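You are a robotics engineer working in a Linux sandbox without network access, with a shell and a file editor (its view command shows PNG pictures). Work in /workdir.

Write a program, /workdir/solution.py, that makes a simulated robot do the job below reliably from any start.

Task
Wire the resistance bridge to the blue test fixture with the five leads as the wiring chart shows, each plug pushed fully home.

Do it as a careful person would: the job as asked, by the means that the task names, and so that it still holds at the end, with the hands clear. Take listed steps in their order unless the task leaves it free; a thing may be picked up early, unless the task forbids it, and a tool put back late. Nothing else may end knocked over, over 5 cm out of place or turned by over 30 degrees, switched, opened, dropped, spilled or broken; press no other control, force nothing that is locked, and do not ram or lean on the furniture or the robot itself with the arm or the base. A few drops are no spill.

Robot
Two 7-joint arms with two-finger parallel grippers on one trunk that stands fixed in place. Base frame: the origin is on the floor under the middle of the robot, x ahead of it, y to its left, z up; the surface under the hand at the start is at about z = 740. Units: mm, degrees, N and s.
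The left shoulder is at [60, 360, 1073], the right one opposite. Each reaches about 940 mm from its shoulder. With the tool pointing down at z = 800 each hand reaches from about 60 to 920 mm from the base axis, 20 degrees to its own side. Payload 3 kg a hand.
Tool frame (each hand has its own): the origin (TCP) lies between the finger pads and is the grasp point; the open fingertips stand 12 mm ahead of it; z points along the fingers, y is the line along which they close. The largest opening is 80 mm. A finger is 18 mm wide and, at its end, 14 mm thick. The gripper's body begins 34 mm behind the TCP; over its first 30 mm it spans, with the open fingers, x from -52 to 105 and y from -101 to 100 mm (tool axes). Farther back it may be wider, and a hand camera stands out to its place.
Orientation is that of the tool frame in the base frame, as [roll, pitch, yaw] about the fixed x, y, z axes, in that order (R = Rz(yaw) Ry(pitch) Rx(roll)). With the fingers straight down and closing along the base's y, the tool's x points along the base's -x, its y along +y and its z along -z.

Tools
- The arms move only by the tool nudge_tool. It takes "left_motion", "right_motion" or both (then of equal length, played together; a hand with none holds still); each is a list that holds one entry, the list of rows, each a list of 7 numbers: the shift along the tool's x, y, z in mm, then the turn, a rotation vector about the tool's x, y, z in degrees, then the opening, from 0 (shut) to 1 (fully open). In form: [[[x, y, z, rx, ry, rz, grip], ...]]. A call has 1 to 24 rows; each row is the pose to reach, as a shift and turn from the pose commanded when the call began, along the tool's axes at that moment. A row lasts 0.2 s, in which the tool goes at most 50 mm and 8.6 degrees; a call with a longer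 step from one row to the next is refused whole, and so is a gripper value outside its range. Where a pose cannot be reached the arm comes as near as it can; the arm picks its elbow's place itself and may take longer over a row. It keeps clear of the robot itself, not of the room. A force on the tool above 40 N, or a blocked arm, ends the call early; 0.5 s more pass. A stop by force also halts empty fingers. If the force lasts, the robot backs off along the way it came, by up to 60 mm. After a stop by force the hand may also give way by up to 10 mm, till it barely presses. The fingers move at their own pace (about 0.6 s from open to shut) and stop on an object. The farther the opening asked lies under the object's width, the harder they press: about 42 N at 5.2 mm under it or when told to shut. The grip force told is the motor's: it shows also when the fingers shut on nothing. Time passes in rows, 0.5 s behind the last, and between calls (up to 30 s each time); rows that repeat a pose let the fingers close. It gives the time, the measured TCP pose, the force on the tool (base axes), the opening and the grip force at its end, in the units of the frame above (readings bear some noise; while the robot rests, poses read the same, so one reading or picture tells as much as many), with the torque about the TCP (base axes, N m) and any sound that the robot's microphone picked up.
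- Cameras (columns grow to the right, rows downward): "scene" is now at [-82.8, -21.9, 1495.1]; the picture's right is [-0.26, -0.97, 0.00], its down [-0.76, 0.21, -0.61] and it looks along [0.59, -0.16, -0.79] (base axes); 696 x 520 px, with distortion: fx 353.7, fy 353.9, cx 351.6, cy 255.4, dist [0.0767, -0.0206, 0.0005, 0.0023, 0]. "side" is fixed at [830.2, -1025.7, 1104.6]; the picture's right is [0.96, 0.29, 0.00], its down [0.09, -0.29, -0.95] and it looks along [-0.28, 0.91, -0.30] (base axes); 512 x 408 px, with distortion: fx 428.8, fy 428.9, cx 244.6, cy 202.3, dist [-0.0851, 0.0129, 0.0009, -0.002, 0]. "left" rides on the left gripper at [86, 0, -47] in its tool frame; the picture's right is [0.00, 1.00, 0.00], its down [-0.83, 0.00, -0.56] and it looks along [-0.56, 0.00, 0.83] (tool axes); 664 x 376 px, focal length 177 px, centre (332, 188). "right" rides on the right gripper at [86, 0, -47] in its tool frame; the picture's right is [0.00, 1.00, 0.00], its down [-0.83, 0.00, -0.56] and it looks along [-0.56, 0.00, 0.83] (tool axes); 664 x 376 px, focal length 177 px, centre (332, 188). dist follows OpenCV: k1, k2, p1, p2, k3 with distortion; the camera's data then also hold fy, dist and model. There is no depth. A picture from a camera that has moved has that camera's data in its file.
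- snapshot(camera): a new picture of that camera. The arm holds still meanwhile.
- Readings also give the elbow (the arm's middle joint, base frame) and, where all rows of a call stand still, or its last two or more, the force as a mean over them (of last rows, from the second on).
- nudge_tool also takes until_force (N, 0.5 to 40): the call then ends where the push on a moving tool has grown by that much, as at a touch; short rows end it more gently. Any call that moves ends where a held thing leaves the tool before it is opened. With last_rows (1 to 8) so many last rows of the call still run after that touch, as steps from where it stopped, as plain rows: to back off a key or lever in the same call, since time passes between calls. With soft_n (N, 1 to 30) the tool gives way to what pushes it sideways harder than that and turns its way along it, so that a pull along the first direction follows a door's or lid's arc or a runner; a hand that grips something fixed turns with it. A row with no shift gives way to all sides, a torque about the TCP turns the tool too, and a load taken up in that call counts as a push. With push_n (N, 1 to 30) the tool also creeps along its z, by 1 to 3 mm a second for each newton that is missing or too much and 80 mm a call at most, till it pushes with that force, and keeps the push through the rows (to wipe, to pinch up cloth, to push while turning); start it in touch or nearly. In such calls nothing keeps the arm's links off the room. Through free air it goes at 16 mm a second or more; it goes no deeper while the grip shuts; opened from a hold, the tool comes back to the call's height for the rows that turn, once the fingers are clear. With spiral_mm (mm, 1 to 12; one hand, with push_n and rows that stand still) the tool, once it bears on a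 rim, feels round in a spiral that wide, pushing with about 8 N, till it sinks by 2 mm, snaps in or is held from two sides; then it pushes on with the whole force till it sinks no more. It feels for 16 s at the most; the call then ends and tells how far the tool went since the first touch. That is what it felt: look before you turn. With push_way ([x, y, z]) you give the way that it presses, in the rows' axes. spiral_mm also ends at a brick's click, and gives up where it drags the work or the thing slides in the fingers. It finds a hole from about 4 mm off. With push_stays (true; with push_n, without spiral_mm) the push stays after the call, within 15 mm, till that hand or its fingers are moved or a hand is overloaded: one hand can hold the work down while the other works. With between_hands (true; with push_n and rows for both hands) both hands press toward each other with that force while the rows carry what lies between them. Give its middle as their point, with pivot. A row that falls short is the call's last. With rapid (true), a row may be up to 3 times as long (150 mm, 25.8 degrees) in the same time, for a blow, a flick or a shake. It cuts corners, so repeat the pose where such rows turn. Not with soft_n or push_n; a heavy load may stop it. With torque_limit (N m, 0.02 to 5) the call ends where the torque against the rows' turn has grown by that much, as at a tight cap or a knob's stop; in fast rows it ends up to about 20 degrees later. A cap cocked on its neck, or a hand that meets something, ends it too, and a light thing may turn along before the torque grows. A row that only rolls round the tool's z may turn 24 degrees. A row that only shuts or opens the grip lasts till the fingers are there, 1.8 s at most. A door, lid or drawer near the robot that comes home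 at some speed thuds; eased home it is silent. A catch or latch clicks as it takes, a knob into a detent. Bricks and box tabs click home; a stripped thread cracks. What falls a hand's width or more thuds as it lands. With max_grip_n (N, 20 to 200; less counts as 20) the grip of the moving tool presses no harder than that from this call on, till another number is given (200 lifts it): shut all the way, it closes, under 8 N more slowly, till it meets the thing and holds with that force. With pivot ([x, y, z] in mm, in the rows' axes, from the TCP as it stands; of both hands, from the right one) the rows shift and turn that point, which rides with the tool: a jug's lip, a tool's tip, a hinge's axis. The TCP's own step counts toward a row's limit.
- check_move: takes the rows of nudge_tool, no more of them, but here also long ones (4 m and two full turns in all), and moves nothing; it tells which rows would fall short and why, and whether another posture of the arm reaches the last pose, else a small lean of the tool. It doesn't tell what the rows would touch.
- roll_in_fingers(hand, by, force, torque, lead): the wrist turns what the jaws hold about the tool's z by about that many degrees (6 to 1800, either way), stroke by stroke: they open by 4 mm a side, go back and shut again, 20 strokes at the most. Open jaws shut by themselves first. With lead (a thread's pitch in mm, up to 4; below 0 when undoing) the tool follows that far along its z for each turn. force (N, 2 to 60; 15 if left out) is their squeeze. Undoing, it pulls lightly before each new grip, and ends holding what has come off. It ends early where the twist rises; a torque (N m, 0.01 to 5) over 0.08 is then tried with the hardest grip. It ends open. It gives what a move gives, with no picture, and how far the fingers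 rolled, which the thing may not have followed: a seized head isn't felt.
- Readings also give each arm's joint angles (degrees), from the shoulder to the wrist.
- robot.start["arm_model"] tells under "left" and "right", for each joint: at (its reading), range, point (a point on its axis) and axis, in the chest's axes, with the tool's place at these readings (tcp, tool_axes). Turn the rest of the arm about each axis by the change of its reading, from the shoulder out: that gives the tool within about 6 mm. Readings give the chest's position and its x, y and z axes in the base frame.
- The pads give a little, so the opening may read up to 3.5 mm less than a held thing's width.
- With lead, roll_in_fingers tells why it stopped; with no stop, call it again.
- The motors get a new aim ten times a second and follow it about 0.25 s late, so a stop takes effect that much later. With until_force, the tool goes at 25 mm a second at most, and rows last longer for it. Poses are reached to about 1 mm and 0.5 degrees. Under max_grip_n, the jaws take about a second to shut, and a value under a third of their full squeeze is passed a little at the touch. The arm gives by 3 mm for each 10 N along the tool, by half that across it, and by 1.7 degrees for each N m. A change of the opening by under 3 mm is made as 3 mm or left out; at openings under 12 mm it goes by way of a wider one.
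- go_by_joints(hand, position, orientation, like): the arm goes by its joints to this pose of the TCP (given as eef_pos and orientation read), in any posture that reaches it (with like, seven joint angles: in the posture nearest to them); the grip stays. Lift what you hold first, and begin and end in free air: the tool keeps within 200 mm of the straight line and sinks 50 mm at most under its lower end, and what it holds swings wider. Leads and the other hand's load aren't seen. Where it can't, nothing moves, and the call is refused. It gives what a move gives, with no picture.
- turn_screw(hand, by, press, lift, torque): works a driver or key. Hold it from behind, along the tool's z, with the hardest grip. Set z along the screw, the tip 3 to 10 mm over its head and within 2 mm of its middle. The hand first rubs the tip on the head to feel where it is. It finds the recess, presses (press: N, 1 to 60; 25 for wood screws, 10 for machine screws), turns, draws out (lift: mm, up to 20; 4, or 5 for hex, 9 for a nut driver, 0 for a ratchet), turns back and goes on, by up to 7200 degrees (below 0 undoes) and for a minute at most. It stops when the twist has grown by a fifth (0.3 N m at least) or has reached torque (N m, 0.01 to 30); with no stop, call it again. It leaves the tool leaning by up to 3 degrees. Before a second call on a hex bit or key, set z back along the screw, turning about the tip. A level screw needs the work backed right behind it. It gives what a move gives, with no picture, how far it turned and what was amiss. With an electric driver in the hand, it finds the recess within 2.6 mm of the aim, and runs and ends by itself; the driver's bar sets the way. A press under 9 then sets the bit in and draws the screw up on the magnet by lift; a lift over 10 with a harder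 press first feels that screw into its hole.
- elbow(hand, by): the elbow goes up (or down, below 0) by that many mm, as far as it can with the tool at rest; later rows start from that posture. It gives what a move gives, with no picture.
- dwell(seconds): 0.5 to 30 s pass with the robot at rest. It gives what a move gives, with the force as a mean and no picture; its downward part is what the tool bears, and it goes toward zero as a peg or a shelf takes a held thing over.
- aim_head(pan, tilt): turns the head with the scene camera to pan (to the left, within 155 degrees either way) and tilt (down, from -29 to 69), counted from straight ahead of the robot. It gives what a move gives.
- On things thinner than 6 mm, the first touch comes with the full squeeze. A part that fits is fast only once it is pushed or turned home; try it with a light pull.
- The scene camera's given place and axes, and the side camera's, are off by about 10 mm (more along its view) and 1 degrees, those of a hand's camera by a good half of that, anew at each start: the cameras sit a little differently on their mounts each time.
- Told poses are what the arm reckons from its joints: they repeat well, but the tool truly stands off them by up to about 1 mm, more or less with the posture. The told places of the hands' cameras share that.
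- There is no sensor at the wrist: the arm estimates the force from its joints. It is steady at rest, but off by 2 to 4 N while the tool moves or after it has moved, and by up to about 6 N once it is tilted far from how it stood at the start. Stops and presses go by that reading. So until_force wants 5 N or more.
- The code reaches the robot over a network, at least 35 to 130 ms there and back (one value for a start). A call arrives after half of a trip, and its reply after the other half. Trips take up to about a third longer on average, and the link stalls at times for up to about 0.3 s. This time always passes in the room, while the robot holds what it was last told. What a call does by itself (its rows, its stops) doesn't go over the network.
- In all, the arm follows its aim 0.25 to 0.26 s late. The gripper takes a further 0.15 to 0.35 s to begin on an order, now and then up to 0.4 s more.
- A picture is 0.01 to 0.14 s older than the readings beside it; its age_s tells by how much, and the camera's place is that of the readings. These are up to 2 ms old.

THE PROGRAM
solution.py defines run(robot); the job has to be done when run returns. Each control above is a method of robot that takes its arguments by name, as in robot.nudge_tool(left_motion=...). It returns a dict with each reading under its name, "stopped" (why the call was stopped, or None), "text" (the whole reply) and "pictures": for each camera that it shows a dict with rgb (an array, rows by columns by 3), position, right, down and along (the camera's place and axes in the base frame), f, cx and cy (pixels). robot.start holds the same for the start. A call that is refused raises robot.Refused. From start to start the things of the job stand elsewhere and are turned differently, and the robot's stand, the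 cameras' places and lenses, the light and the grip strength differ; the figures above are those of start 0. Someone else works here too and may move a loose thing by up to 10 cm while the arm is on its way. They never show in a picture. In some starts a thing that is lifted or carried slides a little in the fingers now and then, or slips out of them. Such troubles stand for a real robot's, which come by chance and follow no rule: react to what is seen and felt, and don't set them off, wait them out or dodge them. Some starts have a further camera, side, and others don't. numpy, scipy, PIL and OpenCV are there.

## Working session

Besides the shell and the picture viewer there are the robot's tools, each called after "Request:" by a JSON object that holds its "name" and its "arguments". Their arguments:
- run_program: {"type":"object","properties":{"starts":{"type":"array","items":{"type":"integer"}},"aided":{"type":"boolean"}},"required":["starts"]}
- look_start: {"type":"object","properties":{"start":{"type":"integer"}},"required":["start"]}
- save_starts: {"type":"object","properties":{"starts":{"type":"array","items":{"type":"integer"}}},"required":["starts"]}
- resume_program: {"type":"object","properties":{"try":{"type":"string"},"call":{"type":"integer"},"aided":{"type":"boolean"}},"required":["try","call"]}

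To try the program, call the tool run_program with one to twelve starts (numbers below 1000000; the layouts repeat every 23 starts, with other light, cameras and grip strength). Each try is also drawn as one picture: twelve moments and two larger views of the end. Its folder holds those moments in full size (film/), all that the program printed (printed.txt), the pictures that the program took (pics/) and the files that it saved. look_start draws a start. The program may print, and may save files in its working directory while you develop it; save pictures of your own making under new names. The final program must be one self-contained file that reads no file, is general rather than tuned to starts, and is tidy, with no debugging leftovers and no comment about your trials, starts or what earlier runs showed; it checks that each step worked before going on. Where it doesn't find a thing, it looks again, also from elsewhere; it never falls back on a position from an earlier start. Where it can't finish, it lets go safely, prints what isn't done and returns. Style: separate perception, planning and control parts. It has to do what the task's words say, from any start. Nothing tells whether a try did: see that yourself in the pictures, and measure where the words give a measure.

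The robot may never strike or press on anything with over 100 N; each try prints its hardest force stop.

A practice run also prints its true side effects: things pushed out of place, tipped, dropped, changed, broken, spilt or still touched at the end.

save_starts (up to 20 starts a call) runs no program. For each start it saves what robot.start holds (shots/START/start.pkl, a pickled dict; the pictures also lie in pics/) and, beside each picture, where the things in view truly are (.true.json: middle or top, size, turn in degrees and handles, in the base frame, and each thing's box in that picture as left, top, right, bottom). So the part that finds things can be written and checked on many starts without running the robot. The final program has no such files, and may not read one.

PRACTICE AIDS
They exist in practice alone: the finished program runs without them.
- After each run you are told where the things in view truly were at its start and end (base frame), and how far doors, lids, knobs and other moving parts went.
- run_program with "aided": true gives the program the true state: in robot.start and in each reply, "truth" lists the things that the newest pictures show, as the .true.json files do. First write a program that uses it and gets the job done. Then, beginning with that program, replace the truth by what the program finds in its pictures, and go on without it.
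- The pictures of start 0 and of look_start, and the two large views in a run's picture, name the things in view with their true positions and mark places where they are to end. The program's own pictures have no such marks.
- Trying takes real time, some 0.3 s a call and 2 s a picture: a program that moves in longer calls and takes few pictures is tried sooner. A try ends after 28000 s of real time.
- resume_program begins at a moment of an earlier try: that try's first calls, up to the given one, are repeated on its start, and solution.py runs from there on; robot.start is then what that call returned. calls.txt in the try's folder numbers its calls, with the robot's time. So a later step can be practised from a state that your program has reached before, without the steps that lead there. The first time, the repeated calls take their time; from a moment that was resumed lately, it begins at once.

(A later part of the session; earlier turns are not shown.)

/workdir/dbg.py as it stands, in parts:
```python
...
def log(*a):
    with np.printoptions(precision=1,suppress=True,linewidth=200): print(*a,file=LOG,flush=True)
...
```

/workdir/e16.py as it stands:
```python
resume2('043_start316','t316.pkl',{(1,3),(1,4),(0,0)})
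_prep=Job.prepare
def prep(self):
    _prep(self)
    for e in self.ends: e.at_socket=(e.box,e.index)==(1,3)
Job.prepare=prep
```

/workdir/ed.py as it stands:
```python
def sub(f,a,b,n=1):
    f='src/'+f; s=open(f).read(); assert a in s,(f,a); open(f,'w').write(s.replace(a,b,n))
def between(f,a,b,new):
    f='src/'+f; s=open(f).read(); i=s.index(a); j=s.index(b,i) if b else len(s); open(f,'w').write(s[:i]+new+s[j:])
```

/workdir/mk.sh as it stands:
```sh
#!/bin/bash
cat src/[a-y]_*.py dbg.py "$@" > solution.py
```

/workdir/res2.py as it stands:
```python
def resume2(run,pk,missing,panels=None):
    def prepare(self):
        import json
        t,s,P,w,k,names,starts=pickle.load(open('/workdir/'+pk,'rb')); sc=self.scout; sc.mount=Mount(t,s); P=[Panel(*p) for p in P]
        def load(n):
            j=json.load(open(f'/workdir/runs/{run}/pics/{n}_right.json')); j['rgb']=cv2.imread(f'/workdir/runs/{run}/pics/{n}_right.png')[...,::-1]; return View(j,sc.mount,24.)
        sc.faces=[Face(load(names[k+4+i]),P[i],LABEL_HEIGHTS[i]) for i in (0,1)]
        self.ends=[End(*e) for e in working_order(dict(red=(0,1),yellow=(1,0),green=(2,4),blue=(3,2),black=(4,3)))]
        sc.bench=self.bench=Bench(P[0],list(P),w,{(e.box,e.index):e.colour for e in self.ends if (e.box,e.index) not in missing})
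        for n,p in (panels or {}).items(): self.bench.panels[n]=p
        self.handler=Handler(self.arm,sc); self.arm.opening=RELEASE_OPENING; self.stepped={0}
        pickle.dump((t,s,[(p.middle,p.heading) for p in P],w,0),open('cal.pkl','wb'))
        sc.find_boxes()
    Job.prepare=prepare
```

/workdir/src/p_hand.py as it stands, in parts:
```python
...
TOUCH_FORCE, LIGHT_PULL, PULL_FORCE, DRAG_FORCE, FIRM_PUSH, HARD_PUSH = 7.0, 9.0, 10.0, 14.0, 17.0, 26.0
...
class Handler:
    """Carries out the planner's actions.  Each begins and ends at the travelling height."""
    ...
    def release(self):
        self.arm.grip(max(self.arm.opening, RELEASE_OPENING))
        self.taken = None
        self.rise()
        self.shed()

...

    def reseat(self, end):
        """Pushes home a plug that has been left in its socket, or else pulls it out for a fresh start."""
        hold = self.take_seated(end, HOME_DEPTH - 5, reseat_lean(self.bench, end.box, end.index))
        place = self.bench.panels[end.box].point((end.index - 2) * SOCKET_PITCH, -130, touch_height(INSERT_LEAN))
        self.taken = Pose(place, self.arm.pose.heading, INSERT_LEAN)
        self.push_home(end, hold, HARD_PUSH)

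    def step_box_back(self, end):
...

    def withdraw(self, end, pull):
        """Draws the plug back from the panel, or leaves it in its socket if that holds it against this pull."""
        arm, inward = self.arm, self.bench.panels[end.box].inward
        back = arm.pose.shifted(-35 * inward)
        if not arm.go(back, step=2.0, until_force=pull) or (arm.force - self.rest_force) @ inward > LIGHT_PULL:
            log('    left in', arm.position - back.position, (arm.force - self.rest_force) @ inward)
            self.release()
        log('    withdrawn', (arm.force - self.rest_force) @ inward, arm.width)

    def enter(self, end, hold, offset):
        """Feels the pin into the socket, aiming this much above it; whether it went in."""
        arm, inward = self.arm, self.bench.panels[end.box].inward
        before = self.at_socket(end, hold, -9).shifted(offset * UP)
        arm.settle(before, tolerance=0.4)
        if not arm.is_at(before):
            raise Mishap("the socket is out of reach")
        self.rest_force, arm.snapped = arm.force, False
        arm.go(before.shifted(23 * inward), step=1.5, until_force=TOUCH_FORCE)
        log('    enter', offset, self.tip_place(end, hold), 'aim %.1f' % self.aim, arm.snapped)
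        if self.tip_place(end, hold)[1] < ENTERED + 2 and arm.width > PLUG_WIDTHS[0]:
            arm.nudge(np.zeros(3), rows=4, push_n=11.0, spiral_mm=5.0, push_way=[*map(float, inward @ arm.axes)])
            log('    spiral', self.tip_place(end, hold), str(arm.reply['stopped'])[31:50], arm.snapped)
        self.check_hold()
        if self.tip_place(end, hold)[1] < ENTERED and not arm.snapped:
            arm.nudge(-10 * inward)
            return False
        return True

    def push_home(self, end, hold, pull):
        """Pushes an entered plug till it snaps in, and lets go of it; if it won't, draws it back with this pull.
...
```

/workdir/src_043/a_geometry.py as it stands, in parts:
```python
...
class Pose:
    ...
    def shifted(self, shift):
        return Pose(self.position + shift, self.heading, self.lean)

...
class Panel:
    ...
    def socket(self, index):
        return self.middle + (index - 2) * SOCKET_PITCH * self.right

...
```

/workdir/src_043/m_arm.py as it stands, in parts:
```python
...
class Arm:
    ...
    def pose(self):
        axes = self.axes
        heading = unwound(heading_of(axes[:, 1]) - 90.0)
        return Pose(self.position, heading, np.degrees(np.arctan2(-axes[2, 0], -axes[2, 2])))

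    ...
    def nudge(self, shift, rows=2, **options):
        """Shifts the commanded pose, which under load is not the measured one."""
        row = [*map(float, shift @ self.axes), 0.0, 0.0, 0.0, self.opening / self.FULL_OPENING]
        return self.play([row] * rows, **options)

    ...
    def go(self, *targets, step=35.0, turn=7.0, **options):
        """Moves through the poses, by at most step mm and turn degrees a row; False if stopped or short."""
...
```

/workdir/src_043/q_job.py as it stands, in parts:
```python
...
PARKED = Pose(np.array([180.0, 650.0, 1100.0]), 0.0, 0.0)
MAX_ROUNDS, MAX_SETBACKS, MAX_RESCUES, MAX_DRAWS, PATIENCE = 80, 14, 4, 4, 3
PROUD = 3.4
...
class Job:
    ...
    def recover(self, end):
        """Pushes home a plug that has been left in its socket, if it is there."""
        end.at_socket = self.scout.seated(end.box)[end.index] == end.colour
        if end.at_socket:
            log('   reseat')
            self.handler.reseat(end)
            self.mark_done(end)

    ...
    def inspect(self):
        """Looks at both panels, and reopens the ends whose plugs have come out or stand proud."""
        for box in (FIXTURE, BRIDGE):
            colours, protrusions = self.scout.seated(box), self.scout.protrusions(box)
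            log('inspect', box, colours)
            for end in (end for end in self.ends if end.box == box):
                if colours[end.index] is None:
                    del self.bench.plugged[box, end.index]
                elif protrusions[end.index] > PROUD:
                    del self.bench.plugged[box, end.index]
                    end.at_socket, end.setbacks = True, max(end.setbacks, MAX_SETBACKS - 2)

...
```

```bash
cd /workdir && cat > /tmp/p1.py <<'E'
from ed import *
between('p_hand.py','    def withdraw(','    def enter(','''    def withdraw(self, end, pull):
        """Draws the plug back from the panel, or leaves it in its socket if that holds it against this pull."""
        arm, inward = self.arm, self.bench.panels[end.box].inward
        for distance in (15.0, 20.0):
            moved = arm.go(arm.pose.shifted(-distance * inward), step=2.0, until_force=pull)
            log('    withdrawn', moved, (arm.force - self.rest_force) @ inward, arm.width)
            if not moved or (arm.force - self.rest_force) @ inward > LIGHT_PULL:
                self.release()
                return

''')
sub('p_hand.py','''    def reseat(self, end):
        """Pushes home a plug that has been left in its socket, or else pulls it out for a fresh start."""
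''','''    def reseat(self, end, may_pull):
        """Pushes home a plug that has been left in its socket.  One that won't go may be pulled out again."""
''')
sub('p_hand.py','''        self.push_home(end, hold, HARD_PUSH)
''','''        self.push_home(end, hold, HARD_PUSH if may_pull else LIGHT_PULL)
''')
sub('q_job.py','''            self.handler.reseat(end)
''','''            self.handler.reseat(end, may_pull=end.setbacks < MAX_SETBACKS - LAST_TRIES)
''')
sub('q_job.py','''max(end.setbacks, MAX_SETBACKS - 2)''','''max(end.setbacks, MAX_SETBACKS - LAST_TRIES)''')
sub('q_job.py','''MAX_ROUNDS, MAX_SETBACKS, MAX_RESCUES, MAX_DRAWS, PATIENCE = 80, 14, 4, 4, 3''','''MAX_ROUNDS, MAX_SETBACKS, MAX_RESCUES, MAX_DRAWS, PATIENCE, LAST_TRIES = 80, 14, 4, 4, 3, 2''')
E
PYTHONPATH=. python /tmp/p1.py && echo 'MAX_ROUNDS=2' >> e16.py && ./mk.sh dbg2.py res2.py e16.py
```

```text
(no output)
```

Request:
{"name": "resume_program", "arguments": {"try": "043_start316", "call": 691}}

```text
start 316: the program ran to its end; ended at 1262 s after 108 calls; force stops 0; side effects: none; picture: runs/046_start316/film.png
truly, at the start (base frame, mm): blue test lead middle [590.0, -299.0, 744.0]; blue banana plug middle [402.0, -142.0, 746.0], turned 29.0 degrees; blue banana plug middle [799.0, -436.0, 746.0], turned 43.0 degrees; red test lead middle [556.0, -251.0, 742.0]; red banana plug middle [379.0, -65.0, 746.0], turned 41.0 degrees; red banana plug middle [726.0, -442.0, 746.0], turned 43.0 degrees; black test lead middle [563.0, -191.0, 742.0]; black banana plug middle [381.0, -9.0, 746.0], turned 45.0 degrees; black banana plug middle [745.0, -371.0, 746.0], turned 46.0 degrees; yellow test lead middle [582.0, -147.0, 742.0]; yellow banana plug middle [391.0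, 25.0, 746.0], turned 48.0 degrees; yellow banana plug middle [772.0, -318.0, 746.0], turned 48.0 degrees; green test lead middle [662.0, -71.0, 742.0]; green banana plug middle [509.0, 135.0, 747.0], turned 37.0 degrees; green banana plug middle [814.0, -277.0, 746.0], turned 37.0 degrees; resistance bridge middle [643.0, 47.0, 792.0], turned -45.0 degrees
truly, at the end (base frame, mm): blue test lead middle [622.0, -187.0, 757.0]; blue banana plug middle [645.0, -18.0, 780.0], turned -46.0 degrees; blue banana plug middle [790.0, -191.0, 780.0], turned 139.0 degrees; red test lead middle [561.0, -247.0, 749.0]; red banana plug middle [428.0, -115.0, 747.0], turned -1.0 degrees; red banana plug middle [758.0, -163.0, 780.0], turned 139.0 degrees; black test lead middle [655.0, -220.0, 757.0]; black banana plug middle [674.0, -49.0, 780.0], turned -46.0 degrees; black banana plug middle [820.0, -219.0, 780.0], turned 138.0 degrees; yellow test lead middle [562.0, -127.0, 755.0]; yellow banana plug middle [588.0, 43.0, 780.0], turned -46.0 degrees; yellow banana plug middle [727.0, -135.0, 780.0], turned 139.0 degrees; green test lead middle [686.0, -151.0, 767.0]; green banana plug middle [616.0, 12.0, 780.0], turned -46.0 degrees; green banana plug middle [876.0, -261.0, 752.0], turned 107.0 degrees; test fixture middle [847.0, -124.0, 785.0], turned -41.0 degrees
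Setback with the black lead to socket 4 of the fixture: the plug didn't go home
Setback with the black lead to socket 4 of the fixture: the plug didn't go home
Not done: the black lead to socket 4 of the fixture
Not done: the red lead to socket 1 of the bridge
Not done: the green lead to socket 5 of the fixture
```

```bash
cd /workdir && grep -v "follow\|hangs\|push \|rock" runs/046_start316/log.txt | cut -c1-170 | head -70
```

```text
#p3 c8 the black lead to socket 4 of the fixture t=1142
   reseat
    down [ 0.2 -0.1  0.3] [ 0.6  1.  -0.2] False [-127.6  -75.7  118.    88.3  111.6   59.5  -93.5]
    withdrawn True 14.211305882026602 11.9
   MISHAP the plug didn't go home
#p10 c53 the black lead to socket 4 of the fixture t=1197
   reseat
    down [-0.5 -0.  -0.4] [ 0.8  0.9 -1. ] False [-129.1  -75.8  118.7   86.2  110.7   60.   -94.1]
    withdrawn True 13.288391582572856 11.9
   MISHAP the plug didn't go home
END wall 236
```

```bash
cd /workdir && cp e16.py e17.py && cat >> e17.py <<'E'
MAX_ROUNDS=1
def withdraw(self,end,pull):
    arm, inward = self.arm, self.bench.panels[end.box].inward
    p0=arm.position
    for k in range(14):
        arm.nudge(-2.5*inward)
        log('  pull',2.5*(k+1),'%.1f %.1f'%((p0-arm.position)@inward,(arm.force - self.rest_force) @ inward))
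Handler.withdraw=withdraw
E
./mk.sh dbg2.py res2.py e17.py
```

```text
(no output)
```

Request:
{"name": "resume_program", "arguments": {"try": "043_start316", "call": 691}}

```text
start 316: the program ran to its end; ended at 1215 s after 65 calls; force stops 0; side effects: none; picture: runs/047_start316/film.png
truly, at the start (base frame, mm): blue test lead middle [590.0, -299.0, 744.0]; blue banana plug middle [402.0, -142.0, 746.0], turned 29.0 degrees; blue banana plug middle [799.0, -436.0, 746.0], turned 43.0 degrees; red test lead middle [556.0, -251.0, 742.0]; red banana plug middle [379.0, -65.0, 746.0], turned 41.0 degrees; red banana plug middle [726.0, -442.0, 746.0], turned 43.0 degrees; black test lead middle [563.0, -191.0, 742.0]; black banana plug middle [381.0, -9.0, 746.0], turned 45.0 degrees; black banana plug middle [745.0, -371.0, 746.0], turned 46.0 degrees; yellow test lead middle [582.0, -147.0, 742.0]; yellow banana plug middle [391.0, 25.0, 746.0], turned 48.0 degrees; yellow banana plug middle [772.0, -318.0, 746.0], turned 48.0 degrees; green test lead middle [662.0, -71.0, 742.0]; green banana plug middle [509.0, 135.0, 747.0], turned 37.0 degrees; green banana plug middle [814.0, -277.0, 746.0], turned 37.0 degrees; resistance bridge middle [643.0, 47.0, 792.0], turned -45.0 degrees
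truly, at the end (base frame, mm): blue test lead middle [613.0, -184.0, 758.0]; blue banana plug middle [645.0, -18.0, 780.0], turned -46.0 degrees; blue banana plug middle [780.0, -193.0, 780.0], turned 136.0 degrees; red test lead middle [553.0, -247.0, 750.0]; red banana plug middle [428.0, -115.0, 747.0], turned -1.0 degrees; red banana plug middle [750.0, -164.0, 780.0], turned 136.0 degrees; black test lead middle [614.0, -248.0, 751.0]; black banana plug middle [674.0, -49.0, 780.0], turned -46.0 degrees; black banana plug middle [738.0, -302.0, 747.0], turned 139.0 degrees; yellow test lead middle [558.0, -127.0, 756.0]; yellow banana plug middle [588.0, 43.0, 780.0], turned -46.0 degrees; yellow banana plug middle [720.0, -134.0, 780.0], turned 136.0 degrees; green test lead middle [673.0, -181.0, 759.0]; green banana plug middle [616.0, 12.0, 780.0], turned -46.0 degrees; green banana plug middle [758.0, -389.0, 747.0], turned -1.0 degrees; test fixture middle [841.0, -129.0, 785.0], turned -44.0 degrees
Setback with the black lead to socket 4 of the fixture: the plug didn't go home
Not done: the black lead to socket 4 of the fixture
Not done: the red lead to socket 1 of the bridge
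Not done: the green lead to socket 5 of the fixture
```

```bash
cd /workdir && grep -v "hangs\|push \|rock" runs/047_start316/log.txt | cut -c1-170 | head -70
```

```text
    follow 1 0.72 [3.8 4.5] 2.1
    follow 0 0.85 [ 5.  44.2] -1.2
    follow 0 0.85 [ 0.8 -0.9] -0.3
#p3 c8 the black lead to socket 4 of the fixture t=1144
    follow 1 0.72 [0.3 0. ] -0.3
   reseat
    down [-0.   0.1 -0.1] [ 1.9  2.2 -0.2] False [-127.5  -75.9  118.    88.3  112.    59.7  -93.7]
  pull 2.5 0.1 -8.9
  pull 5.0 0.1 -4.4
  pull 7.5 0.2 2.4
  pull 10.0 0.9 5.8
  pull 12.5 1.6 9.4
  pull 15.0 7.1 4.7
  pull 17.5 10.9 1.4
  pull 20.0 13.7 0.4
  pull 22.5 16.0 0.0
  pull 25.0 18.4 -0.2
  pull 27.5 21.0 -0.5
  pull 30.0 23.4 -1.1
  pull 32.5 26.0 -0.4
  pull 35.0 28.7 -0.1
   MISHAP the plug didn't go home
    follow 1 0.84 [0.6 0.4] 0.0
    follow 0 0.85 [-0.  0.] 0.0
END wall 174
```

```bash
cd /workdir && sed -i 's/for distance in (15.0, 20.0):/for distance in (24.0, 11.0):/' src/p_hand.py && ./mk.sh dbg2.py res2.py e16.py
```

```text
(no output)
```

Request:
{"name": "resume_program", "arguments": {"try": "043_start316", "call": 738}}

```text
start 316: the program ran to its end; ended at 1276 s after 67 calls; force stops 0; side effects: none; picture: runs/048_start316/film.png
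truly, at the start (base frame, mm): blue test lead middle [590.0, -299.0, 744.0]; blue banana plug middle [402.0, -142.0, 746.0], turned 29.0 degrees; blue banana plug middle [799.0, -436.0, 746.0], turned 43.0 degrees; red test lead middle [556.0, -251.0, 742.0]; red banana plug middle [379.0, -65.0, 746.0], turned 41.0 degrees; red banana plug middle [726.0, -442.0, 746.0], turned 43.0 degrees; black test lead middle [563.0, -191.0, 742.0]; black banana plug middle [381.0, -9.0, 746.0], turned 45.0 degrees; black banana plug middle [745.0, -371.0, 746.0], turned 46.0 degrees; yellow test lead middle [582.0, -147.0, 742.0]; yellow banana plug middle [391.0, 25.0, 746.0], turned 48.0 degrees; yellow banana plug middle [772.0, -318.0, 746.0], turned 48.0 degrees; green test lead middle [662.0, -71.0, 742.0]; green banana plug middle [509.0, 135.0, 747.0], turned 37.0 degrees; green banana plug middle [814.0, -277.0, 746.0], turned 37.0 degrees; resistance bridge middle [643.0, 47.0, 792.0], turned -45.0 degrees
truly, at the end (base frame, mm): blue test lead middle [616.0, -185.0, 758.0]; blue banana plug middle [645.0, -18.0, 780.0], turned -46.0 degrees; blue banana plug middle [783.0, -191.0, 780.0], turned 137.0 degrees; red test lead middle [556.0, -247.0, 751.0]; red banana plug middle [428.0, -115.0, 747.0], turned -1.0 degrees; red banana plug middle [753.0, -163.0, 780.0], turned 137.0 degrees; black test lead middle [616.0, -249.0, 750.0]; black banana plug middle [674.0, -49.0, 780.0], turned -46.0 degrees; black banana plug middle [745.0, -307.0, 747.0], turned 135.0 degrees; yellow test lead middle [560.0, -127.0, 755.0]; yellow banana plug middle [588.0, 43.0, 780.0], turned -46.0 degrees; yellow banana plug middle [722.0, -133.0, 780.0], turned 137.0 degrees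; green test lead middle [677.0, -180.0, 761.0]; green banana plug middle [616.0, 12.0, 780.0], turned -46.0 degrees; green banana plug middle [861.0, -327.0, 747.0], turned 73.0 degrees; test fixture middle [843.0, -127.0, 785.0], turned -43.0 degrees
Setback with the black lead to socket 4 of the fixture: the plug didn't go home
Not done: the black lead to socket 4 of the fixture
Not done: the red lead to socket 1 of the bridge
Not done: the green lead to socket 5 of the fixture
```

```bash
cd /workdir && grep -v "hangs\|push \|rock\|follow" runs/048_start316/log.txt | cut -c1-170 | head -70
```

```text
#p3 c7 the black lead to socket 4 of the fixture t=1199
   reseat
    down [ 0.5  0.2 -0.4] [ 0.9 -0.6  1.6] False [-127.6  -76.   118.    88.   111.8   59.5  -93. ]
    withdrawn True 1.6154617974715861 11.9
    withdrawn True 2.1720052380351644 11.9
   MISHAP the plug didn't go home
#p8 c58 the black lead to socket 4 of the fixture t=1266
END wall 182
```

```bash
cd /workdir && ./mk.sh dbg2.py
```

```text
(no output)
```

Request:
{"name": "run_program", "arguments": {"starts": [268,269,271,272,273,274,275,276,277,278,279,280]}}

```text
start 268: the program ran to its end; ended at 1268 s after 792 calls; force stops 0; side effects: none; picture: runs/049_start268/film.png
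truly, at the start (base frame, mm): blue test lead middle [520.0, -241.0, 742.0]; blue banana plug middle [345.0, -54.0, 746.0], turned 43.0 degrees; blue banana plug middle [695.0, -429.0, 746.0], turned 43.0 degrees; red test lead middle [600.0, -265.0, 742.0]; red banana plug middle [418.0, -84.0, 746.0], turned 45.0 degrees; red banana plug middle [781.0, -446.0, 746.0], turned 45.0 degrees; black test lead middle [682.0, -223.0, 743.0]; black banana plug middle [472.0, -82.0, 747.0], turned 47.0 degrees; black banana plug middle [897.0, -357.0, 747.0], turned 50.0 degrees; yellow test lead middle [583.0, -171.0, 742.0]; yellow banana plug middle [402.0, 11.0, 746.0], turned 45.0 degrees; yellow banana plug middle [758.0, -358.0, 746.0], turned 40.0 degrees; green test lead middle [622.0, -133.0, 743.0]; green banana plug middle [448.0, 54.0, 746.0], turned 45.0 degrees; green banana plug middle [768.0, -342.0, 746.0], turned 32.0 degrees; resistance bridge middle [643.0, 47.0, 792.0], turned -45.0 degrees
truly, at the end (base frame, mm): blue test lead middle [607.0, -185.0, 761.0]; blue banana plug middle [617.0, -44.0, 780.0], turned -43.0 degrees; blue banana plug middle [786.0, -176.0, 780.0], turned 133.0 degrees; red test lead middle [572.0, -145.0, 761.0]; red banana plug middle [525.0, 42.0, 780.0], turned -43.0 degrees; red banana plug middle [757.0, -146.0, 780.0], turned 133.0 degrees; black test lead middle [660.0, -243.0, 755.0]; black banana plug middle [647.0, -73.0, 780.0], turned -43.0 degrees; black banana plug middle [815.0, -207.0, 780.0], turned 133.0 degrees; yellow test lead middle [560.0, -147.0, 756.0]; yellow banana plug middle [555.0, 13.0, 780.0], turned -43.0 degrees; yellow banana plug middle [729.0, -115.0, 780.0], turned 133.0 degrees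; green test lead middle [638.0, -199.0, 760.0]; green banana plug middle [586.0, -15.0, 780.0], turned -43.0 degrees; green banana plug middle [843.0, -238.0, 780.0], turned 133.0 degrees; resistance bridge middle [646.0, 48.0, 792.0], turned -43.0 degrees
Setback with the black lead to socket 5 of the bridge: the fingers stop short of the table
Setback with the black lead to socket 5 of the bridge: the lead is caught, or has slipped
Setback with the black lead to socket 5 of the bridge: the fingers stop short of the table
Setback with the yellow lead to socket 1 of the fixture: the plug didn't go home
Setback with the green lead to socket 3 of the bridge: no single plug is between the fingers

start 269: the program ran to its end; ended at 1462 s after 852 calls; force stops 0; side effects: none; picture: runs/049_start269/film.png
truly, at the start (base frame, mm): blue test lead middle [511.0, -222.0, 742.0]; blue banana plug middle [328.0, -43.0, 746.0], turned 46.0 degrees; blue banana plug middle [695.0, -402.0, 746.0], turned 46.0 degrees; red test lead middle [559.0, -219.0, 742.0]; red banana plug middle [378.0, -37.0, 746.0], turned 45.0 degrees; red banana plug middle [741.0, -400.0, 746.0], turned 45.0 degrees; black test lead middle [592.0, -197.0, 742.0]; black banana plug middle [406.0, -20.0, 746.0], turned 46.0 degrees; black banana plug middle [777.0, -374.0, 746.0], turned 46.0 degrees; yellow test lead middle [621.0, -169.0, 742.0]; yellow banana plug middle [440.0, 13.0, 746.0], turned 45.0 degrees; yellow banana plug middle [801.0, -352.0, 746.0], turned 45.0 degrees; green test lead middle [666.0, -142.0, 742.0]; green banana plug middle [496.0, 50.0, 746.0], turned 42.0 degrees; green banana plug middle [837.0, -333.0, 746.0], turned 42.0 degrees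; resistance bridge middle [643.0, 47.0, 792.0], turned -45.0 degrees
truly, at the end (base frame, mm): blue test lead middle [579.0, -202.0, 756.0]; blue banana plug middle [611.0, -45.0, 780.0], turned -45.0 degrees; blue banana plug middle [750.0, -209.0, 780.0], turned 131.0 degrees; red test lead middle [540.0, -150.0, 761.0]; red banana plug middle [523.0, 44.0, 780.0], turned -45.0 degrees; red banana plug middle [723.0, -176.0, 780.0], turned 131.0 degrees; black test lead middle [643.0, -246.0, 757.0]; black banana plug middle [642.0, -74.0, 780.0], turned -45.0 degrees; black banana plug middle [777.0, -241.0, 780.0], turned 132.0 degrees; yellow test lead middle [532.0, -146.0, 757.0]; yellow banana plug middle [552.0, 15.0, 780.0], turned 137.0 degrees; yellow banana plug middle [695.0, -145.0, 780.0], turned 131.0 degrees; green test lead middle [621.0, -214.0, 756.0]; green banana plug middle [582.0, -15.0, 780.0], turned -45.0 degrees; green banana plug middle [805.0, -272.0, 780.0], turned 131.0 degrees; test fixture middle [816.0, -151.0, 785.0], turned -49.0 degrees
Setback with the blue lead to socket 3 of the fixture: the fingers shut on nothing
Setback with the black lead to socket 4 of the fixture: there is no way to take it just now

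start 271: the program ran to its end; ended at 1534 s after 959 calls; force stops 0; side effects: none; picture: runs/049_start271/film.png
truly, at the start (base frame, mm): blue test lead middle [579.0, -256.0, 742.0]; blue banana plug middle [400.0, -73.0, 746.0], turned 44.0 degrees; blue banana plug middle [759.0, -440.0, 746.0], turned 44.0 degrees; red test lead middle [576.0, -186.0, 742.0]; red banana plug middle [390.0, -9.0, 746.0], turned 46.0 degrees; red banana plug middle [761.0, -364.0, 746.0], turned 46.0 degrees; black test lead middle [624.0, -174.0, 742.0]; black banana plug middle [439.0, 4.0, 746.0], turned 46.0 degrees; black banana plug middle [808.0, -352.0, 746.0], turned 46.0 degrees; yellow test lead middle [636.0, -133.0, 742.0]; yellow banana plug middle [452.0, 44.0, 746.0], turned 46.0 degrees; yellow banana plug middle [821.0, -311.0, 746.0], turned 46.0 degrees; green test lead middle [663.0, -74.0, 742.0]; green banana plug middle [481.0, 106.0, 746.0], turned 45.0 degrees; green banana plug middle [845.0, -254.0, 746.0], turned 45.0 degrees; resistance bridge middle [679.0, 82.0, 792.0], turned -45.0 degrees
truly, at the end (base frame, mm): blue test lead middle [605.0, -157.0, 760.0]; blue banana plug middle [647.0, -9.0, 780.0], turned -45.0 degrees; blue banana plug middle [770.0, -180.0, 780.0], turned 129.0 degrees; red test lead middle [564.0, -114.0, 758.0]; red banana plug middle [558.0, 80.0, 780.0], turned -45.0 degrees; red banana plug middle [743.0, -148.0, 780.0], turned 129.0 degrees; black test lead middle [687.0, -226.0, 759.0]; black banana plug middle [677.0, -39.0, 780.0], turned -45.0 degrees; black banana plug middle [795.0, -214.0, 780.0], turned 129.0 degrees; yellow test lead middle [559.0, -121.0, 758.0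]; yellow banana plug middle [588.0, 50.0, 780.0], turned 138.0 degrees; yellow banana plug middle [716.0, -116.0, 780.0], turned 129.0 degrees; green test lead middle [629.0, -171.0, 761.0]; green banana plug middle [617.0, 20.0, 780.0], turned -45.0 degrees; green banana plug middle [821.0, -246.0, 780.0], turned 127.0 degrees; test fixture middle [837.0, -126.0, 785.0], turned -51.0 degrees
Setback with the green lead to socket 5 of the fixture: the lead is caught
Setback with the green lead to socket 5 of the fixture: the lead is caught
Setback with the green lead to socket 5 of the fixture: the fingers stop short of the table
Setback with the green lead to socket 5 of the fixture: the lead is caught, or has slipped
Setback with the green lead to socket 5 of the fixture: the plug didn't go home
Setback with the green lead to socket 5 of the fixture: the plug didn't go home

start 272: the program ran to its end; ended at 1284 s after 769 calls; force stops 0; side effects: none; picture: runs/049_start272/film.png
truly, at the start (base frame, mm): blue test lead middle [515.0, -252.0, 742.0]; blue banana plug middle [341.0, -64.0, 746.0], turned 43.0 degrees; blue banana plug middle [690.0, -439.0, 746.0], turned 43.0 degrees; red test lead middle [588.0, -230.0, 742.0]; red banana plug middle [406.0, -50.0, 746.0], turned 45.0 degrees; red banana plug middle [771.0, -410.0, 746.0], turned 45.0 degrees; black test lead middle [549.0, -160.0, 742.0]; black banana plug middle [371.0, 25.0, 746.0], turned 44.0 degrees; black banana plug middle [726.0, -345.0, 746.0], turned 44.0 degrees; yellow test lead middle [580.0, -126.0, 742.0]; yellow banana plug middle [397.0, 54.0, 746.0], turned 45.0 degrees; yellow banana plug middle [763.0, -306.0, 746.0], turned 45.0 degrees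; green test lead middle [651.0, -136.0, 742.0]; green banana plug middle [460.0, 36.0, 746.0], turned 48.0 degrees; green banana plug middle [841.0, -308.0, 746.0], turned 48.0 degrees; resistance bridge middle [608.0, 82.0, 792.0], turned -45.0 degrees
truly, at the end (base frame, mm): blue test lead middle [549.0, -151.0, 762.0]; blue banana plug middle [576.0, -8.0, 780.0], turned -46.0 degrees; blue banana plug middle [728.0, -155.0, 780.0], turned 135.0 degrees; red test lead middle [517.0, -112.0, 764.0]; red banana plug middle [488.0, 81.0, 780.0], turned -45.0 degrees; red banana plug middle [698.0, -126.0, 780.0], turned 135.0 degrees; black test lead middle [586.0, -198.0, 757.0]; black banana plug middle [606.0, -38.0, 780.0], turned -46.0 degrees; black banana plug middle [758.0, -185.0, 780.0], turned 135.0 degrees; yellow test lead middle [514.0, -123.0, 758.0]; yellow banana plug middle [517.0, 51.0, 780.0], turned -46.0 degrees; yellow banana plug middle [669.0, -96.0, 780.0], turned 135.0 degrees; green test lead middle [590.0, -167.0, 755.0]; green banana plug middle [546.0, 21.0, 780.0], turned -45.0 degrees; green banana plug middle [787.0, -215.0, 780.0], turned 135.0 degrees; resistance bridge middle [609.0, 83.0, 792.0], turned -45.0 degrees
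Setback with the black lead to socket 4 of the fixture: the fingers stop short of the table

start 273: the program ran to its end; ended at 1476 s after 880 calls; force stops 0; side effects: none; picture: runs/049_start273/film.png
truly, at the start (base frame, mm): blue test lead middle [479.0, -191.0, 742.0]; blue banana plug middle [297.0, -11.0, 746.0], turned 45.0 degrees; blue banana plug middle [662.0, -371.0, 746.0], turned 45.0 degrees; red test lead middle [528.0, -194.0, 742.0]; red banana plug middle [347.0, -13.0, 746.0], turned 45.0 degrees; red banana plug middle [709.0, -376.0, 746.0], turned 45.0 degrees; black test lead middle [532.0, -151.0, 742.0]; black banana plug middle [348.0, 27.0, 746.0], turned 46.0 degrees; black banana plug middle [715.0, -330.0, 746.0], turned 46.0 degrees; yellow test lead middle [669.0, -137.0, 743.0]; yellow banana plug middle [452.0, 0.0, 747.0], turned 61.0 degrees; yellow banana plug middle [882.0, -280.0, 746.0], turned 56.0 degrees; green test lead middle [570.0, -87.0, 742.0]; green banana plug middle [383.0, 88.0, 746.0], turned 47.0 degrees; green banana plug middle [757.0, -262.0, 746.0], turned 47.0 degrees; resistance bridge middle [608.0, 82.0, 792.0], turned -45.0 degrees
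truly, at the end (base frame, mm): blue test lead middle [568.0, -187.0, 760.0]; blue banana plug middle [565.0, -15.0, 780.0], turned -47.0 degrees; blue banana plug middle [726.0, -166.0, 780.0], turned 137.0 degrees; red test lead middle [528.0, -121.0, 762.0]; red banana plug middle [478.0, 76.0, 780.0], turned -47.0 degrees; red banana plug middle [695.0, -138.0, 780.0], turned 137.0 degrees; black test lead middle [591.0, -215.0, 755.0]; black banana plug middle [593.0, -47.0, 780.0], turned -47.0 degrees; black banana plug middle [758.0, -194.0, 780.0], turned 138.0 degrees; yellow test lead middle [528.0, -123.0, 771.0]; yellow banana plug middle [507.0, 45.0, 780.0], turned -47.0 degrees; yellow banana plug middle [664.0, -109.0, 780.0], turned 137.0 degrees; green test lead middle [582.0, -163.0, 763.0]; green banana plug middle [535.0, 14.0, 780.0], turned -47.0 degrees; green banana plug middle [788.0, -223.0, 780.0], turned 138.0 degrees; resistance bridge middle [599.0, 74.0, 792.0], turned -47.0 degrees
Setback with the red lead to socket 1 of the bridge: the lead is caught
Setback with the red lead to socket 1 of the bridge: the plug didn't go home
Setback with the green lead to socket 5 of the fixture: the lead is caught, or has slipped
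Setback with the green lead to socket 5 of the fixture: the fingers shut on nothing

start 274: the program ran to its end; ended at 1077 s after 678 calls; force stops 0; side effects: none; picture: runs/049_start274/film.png
truly, at the start (base frame, mm): blue test lead middle [598.0, -184.0, 742.0]; blue banana plug middle [410.0, -9.0, 746.0], turned 47.0 degrees; blue banana plug middle [786.0, -358.0, 746.0], turned 47.0 degrees; red test lead middle [637.0, -170.0, 742.0]; red banana plug middle [451.0, 7.0, 746.0], turned 46.0 degrees; red banana plug middle [823.0, -346.0, 746.0], turned 46.0 degrees; black test lead middle [657.0, -115.0, 742.0]; black banana plug middle [471.0, 62.0, 746.0], turned 46.0 degrees; black banana plug middle [842.0, -293.0, 746.0], turned 46.0 degrees; yellow test lead middle [648.0, -59.0, 742.0]; yellow banana plug middle [467.0, 123.0, 746.0], turned 45.0 degrees; yellow banana plug middle [830.0, -240.0, 746.0], turned 45.0 degrees; green test lead middle [675.0, -32.0, 742.0]; green banana plug middle [494.0, 149.0, 746.0], turned 45.0 degrees; green banana plug middle [857.0, -213.0, 746.0], turned 45.0 degrees; resistance bridge middle [679.0, 153.0, 792.0], turned -45.0 degrees
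truly, at the end (base frame, mm): blue test lead middle [623.0, -92.0, 761.0]; blue banana plug middle [646.0, 61.0, 780.0], turned -45.0 degrees; blue banana plug middle [796.0, -101.0, 780.0], turned 143.0 degrees; red test lead middle [589.0, -51.0, 763.0]; red banana plug middle [558.0, 150.0, 780.0], turned -45.0 degrees; red banana plug middle [762.0, -76.0, 780.0], turned 143.0 degrees; black test lead middle [661.0, -133.0, 758.0]; black banana plug middle [677.0, 32.0, 780.0], turned -45.0 degrees; black banana plug middle [829.0, -127.0, 780.0], turned 143.0 degrees; yellow test lead middle [580.0, -62.0, 756.0]; yellow banana plug middle [588.0, 121.0, 780.0], turned -48.0 degrees; yellow banana plug middle [729.0, -50.0, 780.0], turned 143.0 degrees; green test lead middle [671.0, -100.0, 757.0]; green banana plug middle [618.0, 92.0, 780.0], turned -45.0 degrees; green banana plug middle [862.0, -153.0, 780.0], turned 142.0 degrees; test fixture middle [848.0, -32.0, 785.0], turned -37.0 degrees

start 275: the program ran to its end; ended at 1501 s after 939 calls; force stops 0; side effects: none; picture: runs/049_start275/film.png
truly, at the start (base frame, mm): blue test lead middle [578.0, -153.0, 742.0]; blue banana plug middle [394.0, 25.0, 746.0], turned 46.0 degrees; blue banana plug middle [763.0, -332.0, 746.0], turned 46.0 degrees; red test lead middle [599.0, -130.0, 742.0]; red banana plug middle [413.0, 47.0, 746.0], turned 46.0 degrees; red banana plug middle [785.0, -306.0, 746.0], turned 46.0 degrees; black test lead middle [660.0, -139.0, 742.0]; black banana plug middle [476.0, 40.0, 746.0], turned 46.0 degrees; black banana plug middle [843.0, -319.0, 746.0], turned 46.0 degrees; yellow test lead middle [667.0, -86.0, 742.0];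 yellow banana plug middle [489.0, 99.0, 746.0], turned 44.0 degrees; yellow banana plug middle [845.0, -271.0, 746.0], turned 44.0 degrees; green test lead middle [761.0, -93.0, 742.0]; green banana plug middle [585.0, 93.0, 746.0], turned 43.0 degrees; green banana plug middle [937.0, -280.0, 746.0], turned 43.0 degrees; resistance bridge middle [714.0, 117.0, 792.0], turned -45.0 degrees
truly, at the end (base frame, mm): blue test lead middle [667.0, -153.0, 768.0]; blue banana plug middle [684.0, 26.0, 780.0], turned -44.0 degrees; blue banana plug middle [815.0, -136.0, 780.0], turned 139.0 degrees; red test lead middle [617.0, -84.0, 759.0]; red banana plug middle [594.0, 115.0, 780.0], turned -45.0 degrees; red banana plug middle [783.0, -108.0, 780.0], turned 139.0 degrees; black test lead middle [685.0, -156.0, 769.0]; black banana plug middle [714.0, -3.0, 780.0], turned -45.0 degrees; black banana plug middle [846.0, -164.0, 780.0], turned -38.0 degrees; yellow test lead middle [614.0, -99.0, 758.0]; yellow banana plug middle [624.0, 85.0, 780.0], turned 136.0 degrees; yellow banana plug middle [751.0, -81.0, 780.0], turned 139.0 degrees; green test lead middle [692.0, -134.0, 753.0]; green banana plug middle [654.0, 56.0, 780.0], turned -44.0 degrees; green banana plug middle [877.0, -192.0, 780.0], turned 138.0 degrees; test fixture middle [872.0, -71.0, 785.0], turned -41.0 degrees
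Setback with the blue lead to socket 3 of the fixture: the lead is caught
Setback with the black lead to socket 4 of the fixture: there is no way to take it just now
Setback with the black lead to socket 4 of the fixture: there is no way to take it just now
Setback with the black lead to socket 4 of the fixture: the plug didn't go home
Setback with the black lead to socket 4 of the fixture: the plug didn't go home

start 276: the program ran to its end; ended at 1874 s after 1157 calls; force stops 0; side effects: none; picture: runs/049_start276/film.png
truly, at the start (base frame, mm): blue test lead middle [515.0, -334.0, 742.0]; blue banana plug middle [340.0, -147.0, 746.0], turned 43.0 degrees; blue banana plug middle [690.0, -522.0, 746.0], turned 43.0 degrees; red test lead middle [503.0, -242.0, 742.0]; red banana plug middle [311.0, -71.0, 746.0], turned 48.0 degrees; red banana plug middle [694.0, -412.0, 746.0], turned 48.0 degrees; black test lead middle [607.0, -281.0, 744.0]; black banana plug middle [436.0, -99.0, 746.0], turned 32.0 degrees; black banana plug middle [799.0, -446.0, 746.0], turned 41.0 degrees; yellow test lead middle [542.0, -223.0, 743.0]; yellow banana plug middle [347.0, -57.0, 746.0], turned 50.0 degrees; yellow banana plug middle [746.0, -373.0, 747.0], turned 67.0 degrees; green test lead middle [642.0, -186.0, 742.0]; green banana plug middle [471.0, 5.0, 746.0], turned 42.0 degrees; green banana plug middle [813.0, -377.0, 746.0], turned 42.0 degrees; resistance bridge middle [608.0, 11.0, 792.0], turned -45.0 degrees
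truly, at the end (base frame, mm): blue test lead middle [548.0, -212.0, 757.0]; blue banana plug middle [577.0, -76.0, 780.0], turned -47.0 degrees; blue banana plug middle [728.0, -226.0, 780.0], turned 128.0 degrees; red test lead middle [518.0, -176.0, 761.0]; red banana plug middle [491.0, 16.0, 780.0], turned -46.0 degrees; red banana plug middle [701.0, -193.0, 780.0], turned 128.0 degrees; black test lead middle [577.0, -249.0, 760.0]; black banana plug middle [606.0, -106.0, 780.0], turned -47.0 degrees; black banana plug middle [754.0, -259.0, 780.0], turned 129.0 degrees; yellow test lead middle [505.0, -171.0, 756.0]; yellow banana plug middle [520.0, -14.0, 780.0], turned -47.0 degrees; yellow banana plug middle [675.0, -160.0, 780.0], turned 129.0 degrees; green test lead middle [588.0, -225.0, 754.0]; green banana plug middle [548.0, -45.0, 780.0], turned -47.0 degrees; green banana plug middle [780.0, -292.0, 780.0], turned -52.0 degrees; resistance bridge middle [612.0, 15.0, 792.0], turned -47.0 degrees
Setback with the green lead to socket 3 of the bridge: there is no way to take it just now
Setback with the green lead to socket 3 of the bridge: there is no way to take it just now
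Setback with the green lead to socket 3 of the bridge: there is no way to take it just now
Setback with the green lead to socket 3 of the bridge: there is no way to take it just now
Setback with the green lead to socket 3 of the bridge: there is no way to take it just now
Setback with the green lead to socket 3 of the bridge: there is no way to take it just now
Setback with the green lead to socket 3 of the bridge: there is no way to take it just now
Setback with the green lead to socket 3 of the bridge: there is no way to take it just now
Setback with the green lead to socket 3 of the bridge: there is no way to take it just now
Setback with the green lead to socket 3 of the bridge: there is no way to take it just now
Setback with the red lead to socket 1 of the bridge: the plug didn't go home

start 277: the program ran to its end; ended at 1379 s after 813 calls; force stops 0; side effects: none; picture: runs/049_start277/film.png
truly, at the start (base frame, mm): blue test lead middle [568.0, -229.0, 742.0]; blue banana plug middle [402.0, -34.0, 746.0], turned 41.0 degrees; blue banana plug middle [735.0, -424.0, 746.0], turned 41.0 degrees; red test lead middle [606.0, -206.0, 742.0]; red banana plug middle [435.0, -15.0, 746.0], turned 42.0 degrees; red banana plug middle [777.0, -397.0, 746.0], turned 42.0 degrees; black test lead middle [632.0, -170.0, 742.0]; black banana plug middle [451.0, 12.0, 746.0], turned 45.0 degrees; black banana plug middle [812.0, -352.0, 746.0], turned 45.0 degrees; yellow test lead middle [624.0, -107.0, 742.0]; yellow banana plug middle [437.0, 69.0, 746.0], turned 47.0 degrees; yellow banana plug middle [811.0, -283.0, 746.0], turned 47.0 degrees; green test lead middle [702.0, -132.0, 742.0]; green banana plug middle [510.0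, 38.0, 746.0], turned 49.0 degrees; green banana plug middle [894.0, -302.0, 746.0], turned 49.0 degrees; resistance bridge middle [679.0, 82.0, 792.0], turned -45.0 degrees
truly, at the end (base frame, mm): blue test lead middle [614.0, -146.0, 761.0]; blue banana plug middle [647.0, -6.0, 780.0], turned -47.0 degrees; blue banana plug middle [793.0, -159.0, 780.0], turned 132.0 degrees; red test lead middle [583.0, -109.0, 761.0]; red banana plug middle [559.0, 84.0, 780.0], turned -46.0 degrees; red banana plug middle [764.0, -128.0, 780.0], turned 132.0 degrees; black test lead middle [654.0, -201.0, 757.0]; black banana plug middle [675.0, -37.0, 780.0], turned -46.0 degrees; black banana plug middle [822.0, -189.0, 780.0], turned 133.0 degrees; yellow test lead middle [577.0, -117.0, 755.0]; yellow banana plug middle [588.0, 54.0, 780.0], turned -46.0 degrees; yellow banana plug middle [736.0, -97.0, 780.0], turned 132.0 degrees; green test lead middle [656.0, -167.0, 757.0]; green banana plug middle [617.0, 24.0, 780.0], turned -46.0 degrees; green banana plug middle [849.0, -221.0, 780.0], turned 132.0 degrees; resistance bridge middle [680.0, 84.0, 792.0], turned -46.0 degrees
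Setback with the blue lead to socket 3 of the fixture: the fingers stop short of the table
Setback with the red lead to socket 1 of the bridge: the plug didn't go home

start 278: the program ran to its end; ended at 1048 s after 650 calls; force stops 0; side effects: none; picture: runs/049_start278/film.png
truly, at the start (base frame, mm): blue test lead middle [531.0, -196.0, 742.0]; blue banana plug middle [345.0, -20.0, 746.0], turned 47.0 degrees; blue banana plug middle [718.0, -372.0, 746.0], turned 47.0 degrees; red test lead middle [547.0, -133.0, 742.0]; red banana plug middle [368.0, 51.0, 746.0], turned 44.0 degrees; red banana plug middle [726.0, -317.0, 746.0], turned 44.0 degrees; black test lead middle [586.0, -121.0, 742.0]; black banana plug middle [405.0, 60.0, 746.0], turned 45.0 degrees; black banana plug middle [768.0, -302.0, 746.0], turned 45.0 degrees; yellow test lead middle [613.0, -84.0, 742.0]; yellow banana plug middle [433.0, 99.0, 746.0], turned 45.0 degrees; yellow banana plug middle [793.0, -267.0, 746.0], turned 45.0 degrees; green test lead middle [677.0, -67.0, 742.0]; green banana plug middle [493.0, 111.0, 746.0], turned 46.0 degrees; green banana plug middle [862.0, -245.0, 746.0], turned 46.0 degrees; resistance bridge middle [643.0, 117.0, 792.0], turned -45.0 degrees
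truly, at the end (base frame, mm): blue test lead middle [599.0, -110.0, 762.0]; blue banana plug middle [614.0, 28.0, 780.0], turned -45.0 degrees; blue banana plug middle [782.0, -109.0, 780.0], turned 139.0 degrees; red test lead middle [565.0, -72.0, 763.0]; red banana plug middle [525.0, 117.0, 780.0], turned -45.0 degrees; red banana plug middle [751.0, -81.0, 780.0], turned 138.0 degrees; black test lead middle [638.0, -156.0, 756.0]; black banana plug middle [644.0, -1.0, 780.0], turned -45.0 degrees; black banana plug middle [815.0, -136.0, 780.0], turned 139.0 degrees; yellow test lead middle [559.0, -83.0, 756.0]; yellow banana plug middle [555.0, 88.0, 780.0], turned -45.0 degrees; yellow banana plug middle [720.0, -53.0, 780.0], turned 139.0 degrees; green test lead middle [644.0, -124.0, 756.0]; green banana plug middle [584.0, 58.0, 780.0], turned -45.0 degrees; green banana plug middle [845.0, -165.0, 780.0], turned 139.0 degrees; resistance bridge middle [646.0, 120.0, 792.0], turned -45.0 degrees

start 279: the program ran to its end; ended at 1593 s after 987 calls; force stops 0; side effects: none; picture: runs/049_start279/film.png
truly, at the start (base frame, mm): blue test lead middle [563.0, -154.0, 742.0]; blue banana plug middle [371.0, 15.0, 746.0], turned 49.0 degrees; blue banana plug middle [756.0, -323.0, 746.0], turned 49.0 degrees; red test lead middle [659.0, -172.0, 742.0]; red banana plug middle [464.0, -5.0, 746.0], turned 49.0 degrees; red banana plug middle [853.0, -340.0, 746.0], turned 49.0 degrees; black test lead middle [750.0, -74.0, 742.0]; black banana plug middle [567.0, 106.0, 746.0], turned 45.0 degrees; black banana plug middle [933.0, -254.0, 746.0], turned 45.0 degrees; yellow test lead middle [618.0, -43.0, 742.0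]; yellow banana plug middle [430.0, 132.0, 746.0], turned 47.0 degrees; yellow banana plug middle [805.0, -218.0, 746.0], turned 47.0 degrees; green test lead middle [660.0, -14.0, 742.0]; green banana plug middle [486.0, 174.0, 746.0], turned 43.0 degrees; green banana plug middle [834.0, -203.0, 746.0], turned 43.0 degrees; resistance bridge middle [679.0, 153.0, 792.0], turned -45.0 degrees
truly, at the end (base frame, mm): blue test lead middle [609.0, -98.0, 759.0]; blue banana plug middle [648.0, 65.0, 780.0], turned -46.0 degrees; blue banana plug middle [772.0, -104.0, 780.0], turned 132.0 degrees; red test lead middle [595.0, -50.0, 759.0]; red banana plug middle [562.0, 156.0, 780.0], turned -46.0 degrees; red banana plug middle [744.0, -72.0, 780.0], turned 132.0 degrees; black test lead middle [629.0, -89.0, 765.0]; black banana plug middle [678.0, 35.0, 780.0], turned -46.0 degrees; black banana plug middle [800.0, -135.0, 780.0], turned 132.0 degrees; yellow test lead middle [560.0, -44.0, 757.0]; yellow banana plug middle [591.0, 126.0, 780.0], turned -46.0 degrees; yellow banana plug middle [716.0, -41.0, 780.0], turned 132.0 degrees; green test lead middle [638.0, -81.0, 765.0]; green banana plug middle [620.0, 96.0, 780.0], turned -47.0 degrees; green banana plug middle [828.0, -166.0, 780.0], turned 133.0 degrees; test fixture middle [837.0, -45.0, 785.0], turned -48.0 degrees
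Setback with the yellow lead to socket 1 of the fixture: the fingers stop short of the table
Setback with the blue lead to socket 3 of the fixture: the fingers stop short of the table
Setback with the red lead to socket 1 of the bridge: the plug didn't go home
Setback with the green lead to socket 5 of the fixture: the lead is caught, or has slipped

start 280: the program ran to its end; ended at 1104 s after 667 calls; force stops 0; side effects: none; picture: runs/049_start280/film.png
truly, at the start (base frame, mm): blue test lead middle [498.0, -159.0, 742.0]; blue banana plug middle [313.0, 18.0, 746.0], turned 46.0 degrees; blue banana plug middle [684.0, -336.0, 746.0], turned 46.0 degrees; red test lead middle [528.0, -144.0, 742.0]; red banana plug middle [343.0, 35.0, 746.0], turned 46.0 degrees; red banana plug middle [712.0, -321.0, 746.0], turned 46.0 degrees; black test lead middle [529.0, -76.0, 742.0]; black banana plug middle [341.0, 98.0, 746.0], turned 47.0 degrees; black banana plug middle [718.0, -250.0, 746.0], turned 47.0 degrees; yellow test lead middle [594.0, -70.0, 742.0]; yellow banana plug middle [415.0, 113.0, 746.0], turned 44.0 degrees; yellow banana plug middle [774.0, -254.0, 746.0], turned 44.0 degrees; green test lead middle [633.0, -62.0, 742.0]; green banana plug middle [454.0, 122.0, 746.0], turned 44.0 degrees; green banana plug middle [811.0, -246.0, 746.0], turned 44.0 degrees; resistance bridge middle [608.0, 153.0, 792.0], turned -45.0 degrees
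truly, at the end (base frame, mm): blue test lead middle [537.0, -80.0, 762.0]; blue banana plug middle [577.0, 62.0, 780.0], turned -45.0 degrees; blue banana plug middle [717.0, -87.0, 780.0], turned 127.0 degrees; red test lead middle [516.0, -44.0, 764.0]; red banana plug middle [487.0, 150.0, 780.0], turned -45.0 degrees; red banana plug middle [692.0, -53.0, 780.0], turned 127.0 degrees; black test lead middle [565.0, -112.0, 758.0]; black banana plug middle [606.0, 32.0, 780.0], turned -45.0 degrees; black banana plug middle [742.0, -121.0, 780.0], turned 127.0 degrees; yellow test lead middle [505.0, -45.0, 757.0]; yellow banana plug middle [516.0, 120.0, 780.0], turned -45.0 degrees; yellow banana plug middle [667.0, -19.0, 780.0], turned 127.0 degrees; green test lead middle [573.0, -100.0, 756.0]; green banana plug middle [546.0, 91.0, 780.0], turned -45.0 degrees; green banana plug middle [768.0, -154.0, 780.0], turned 127.0 degrees; resistance bridge middle [608.0, 153.0, 792.0], turned -45.0 degrees
Setback with the black lead to socket 4 of the fixture: the fingers stop short of the table
```

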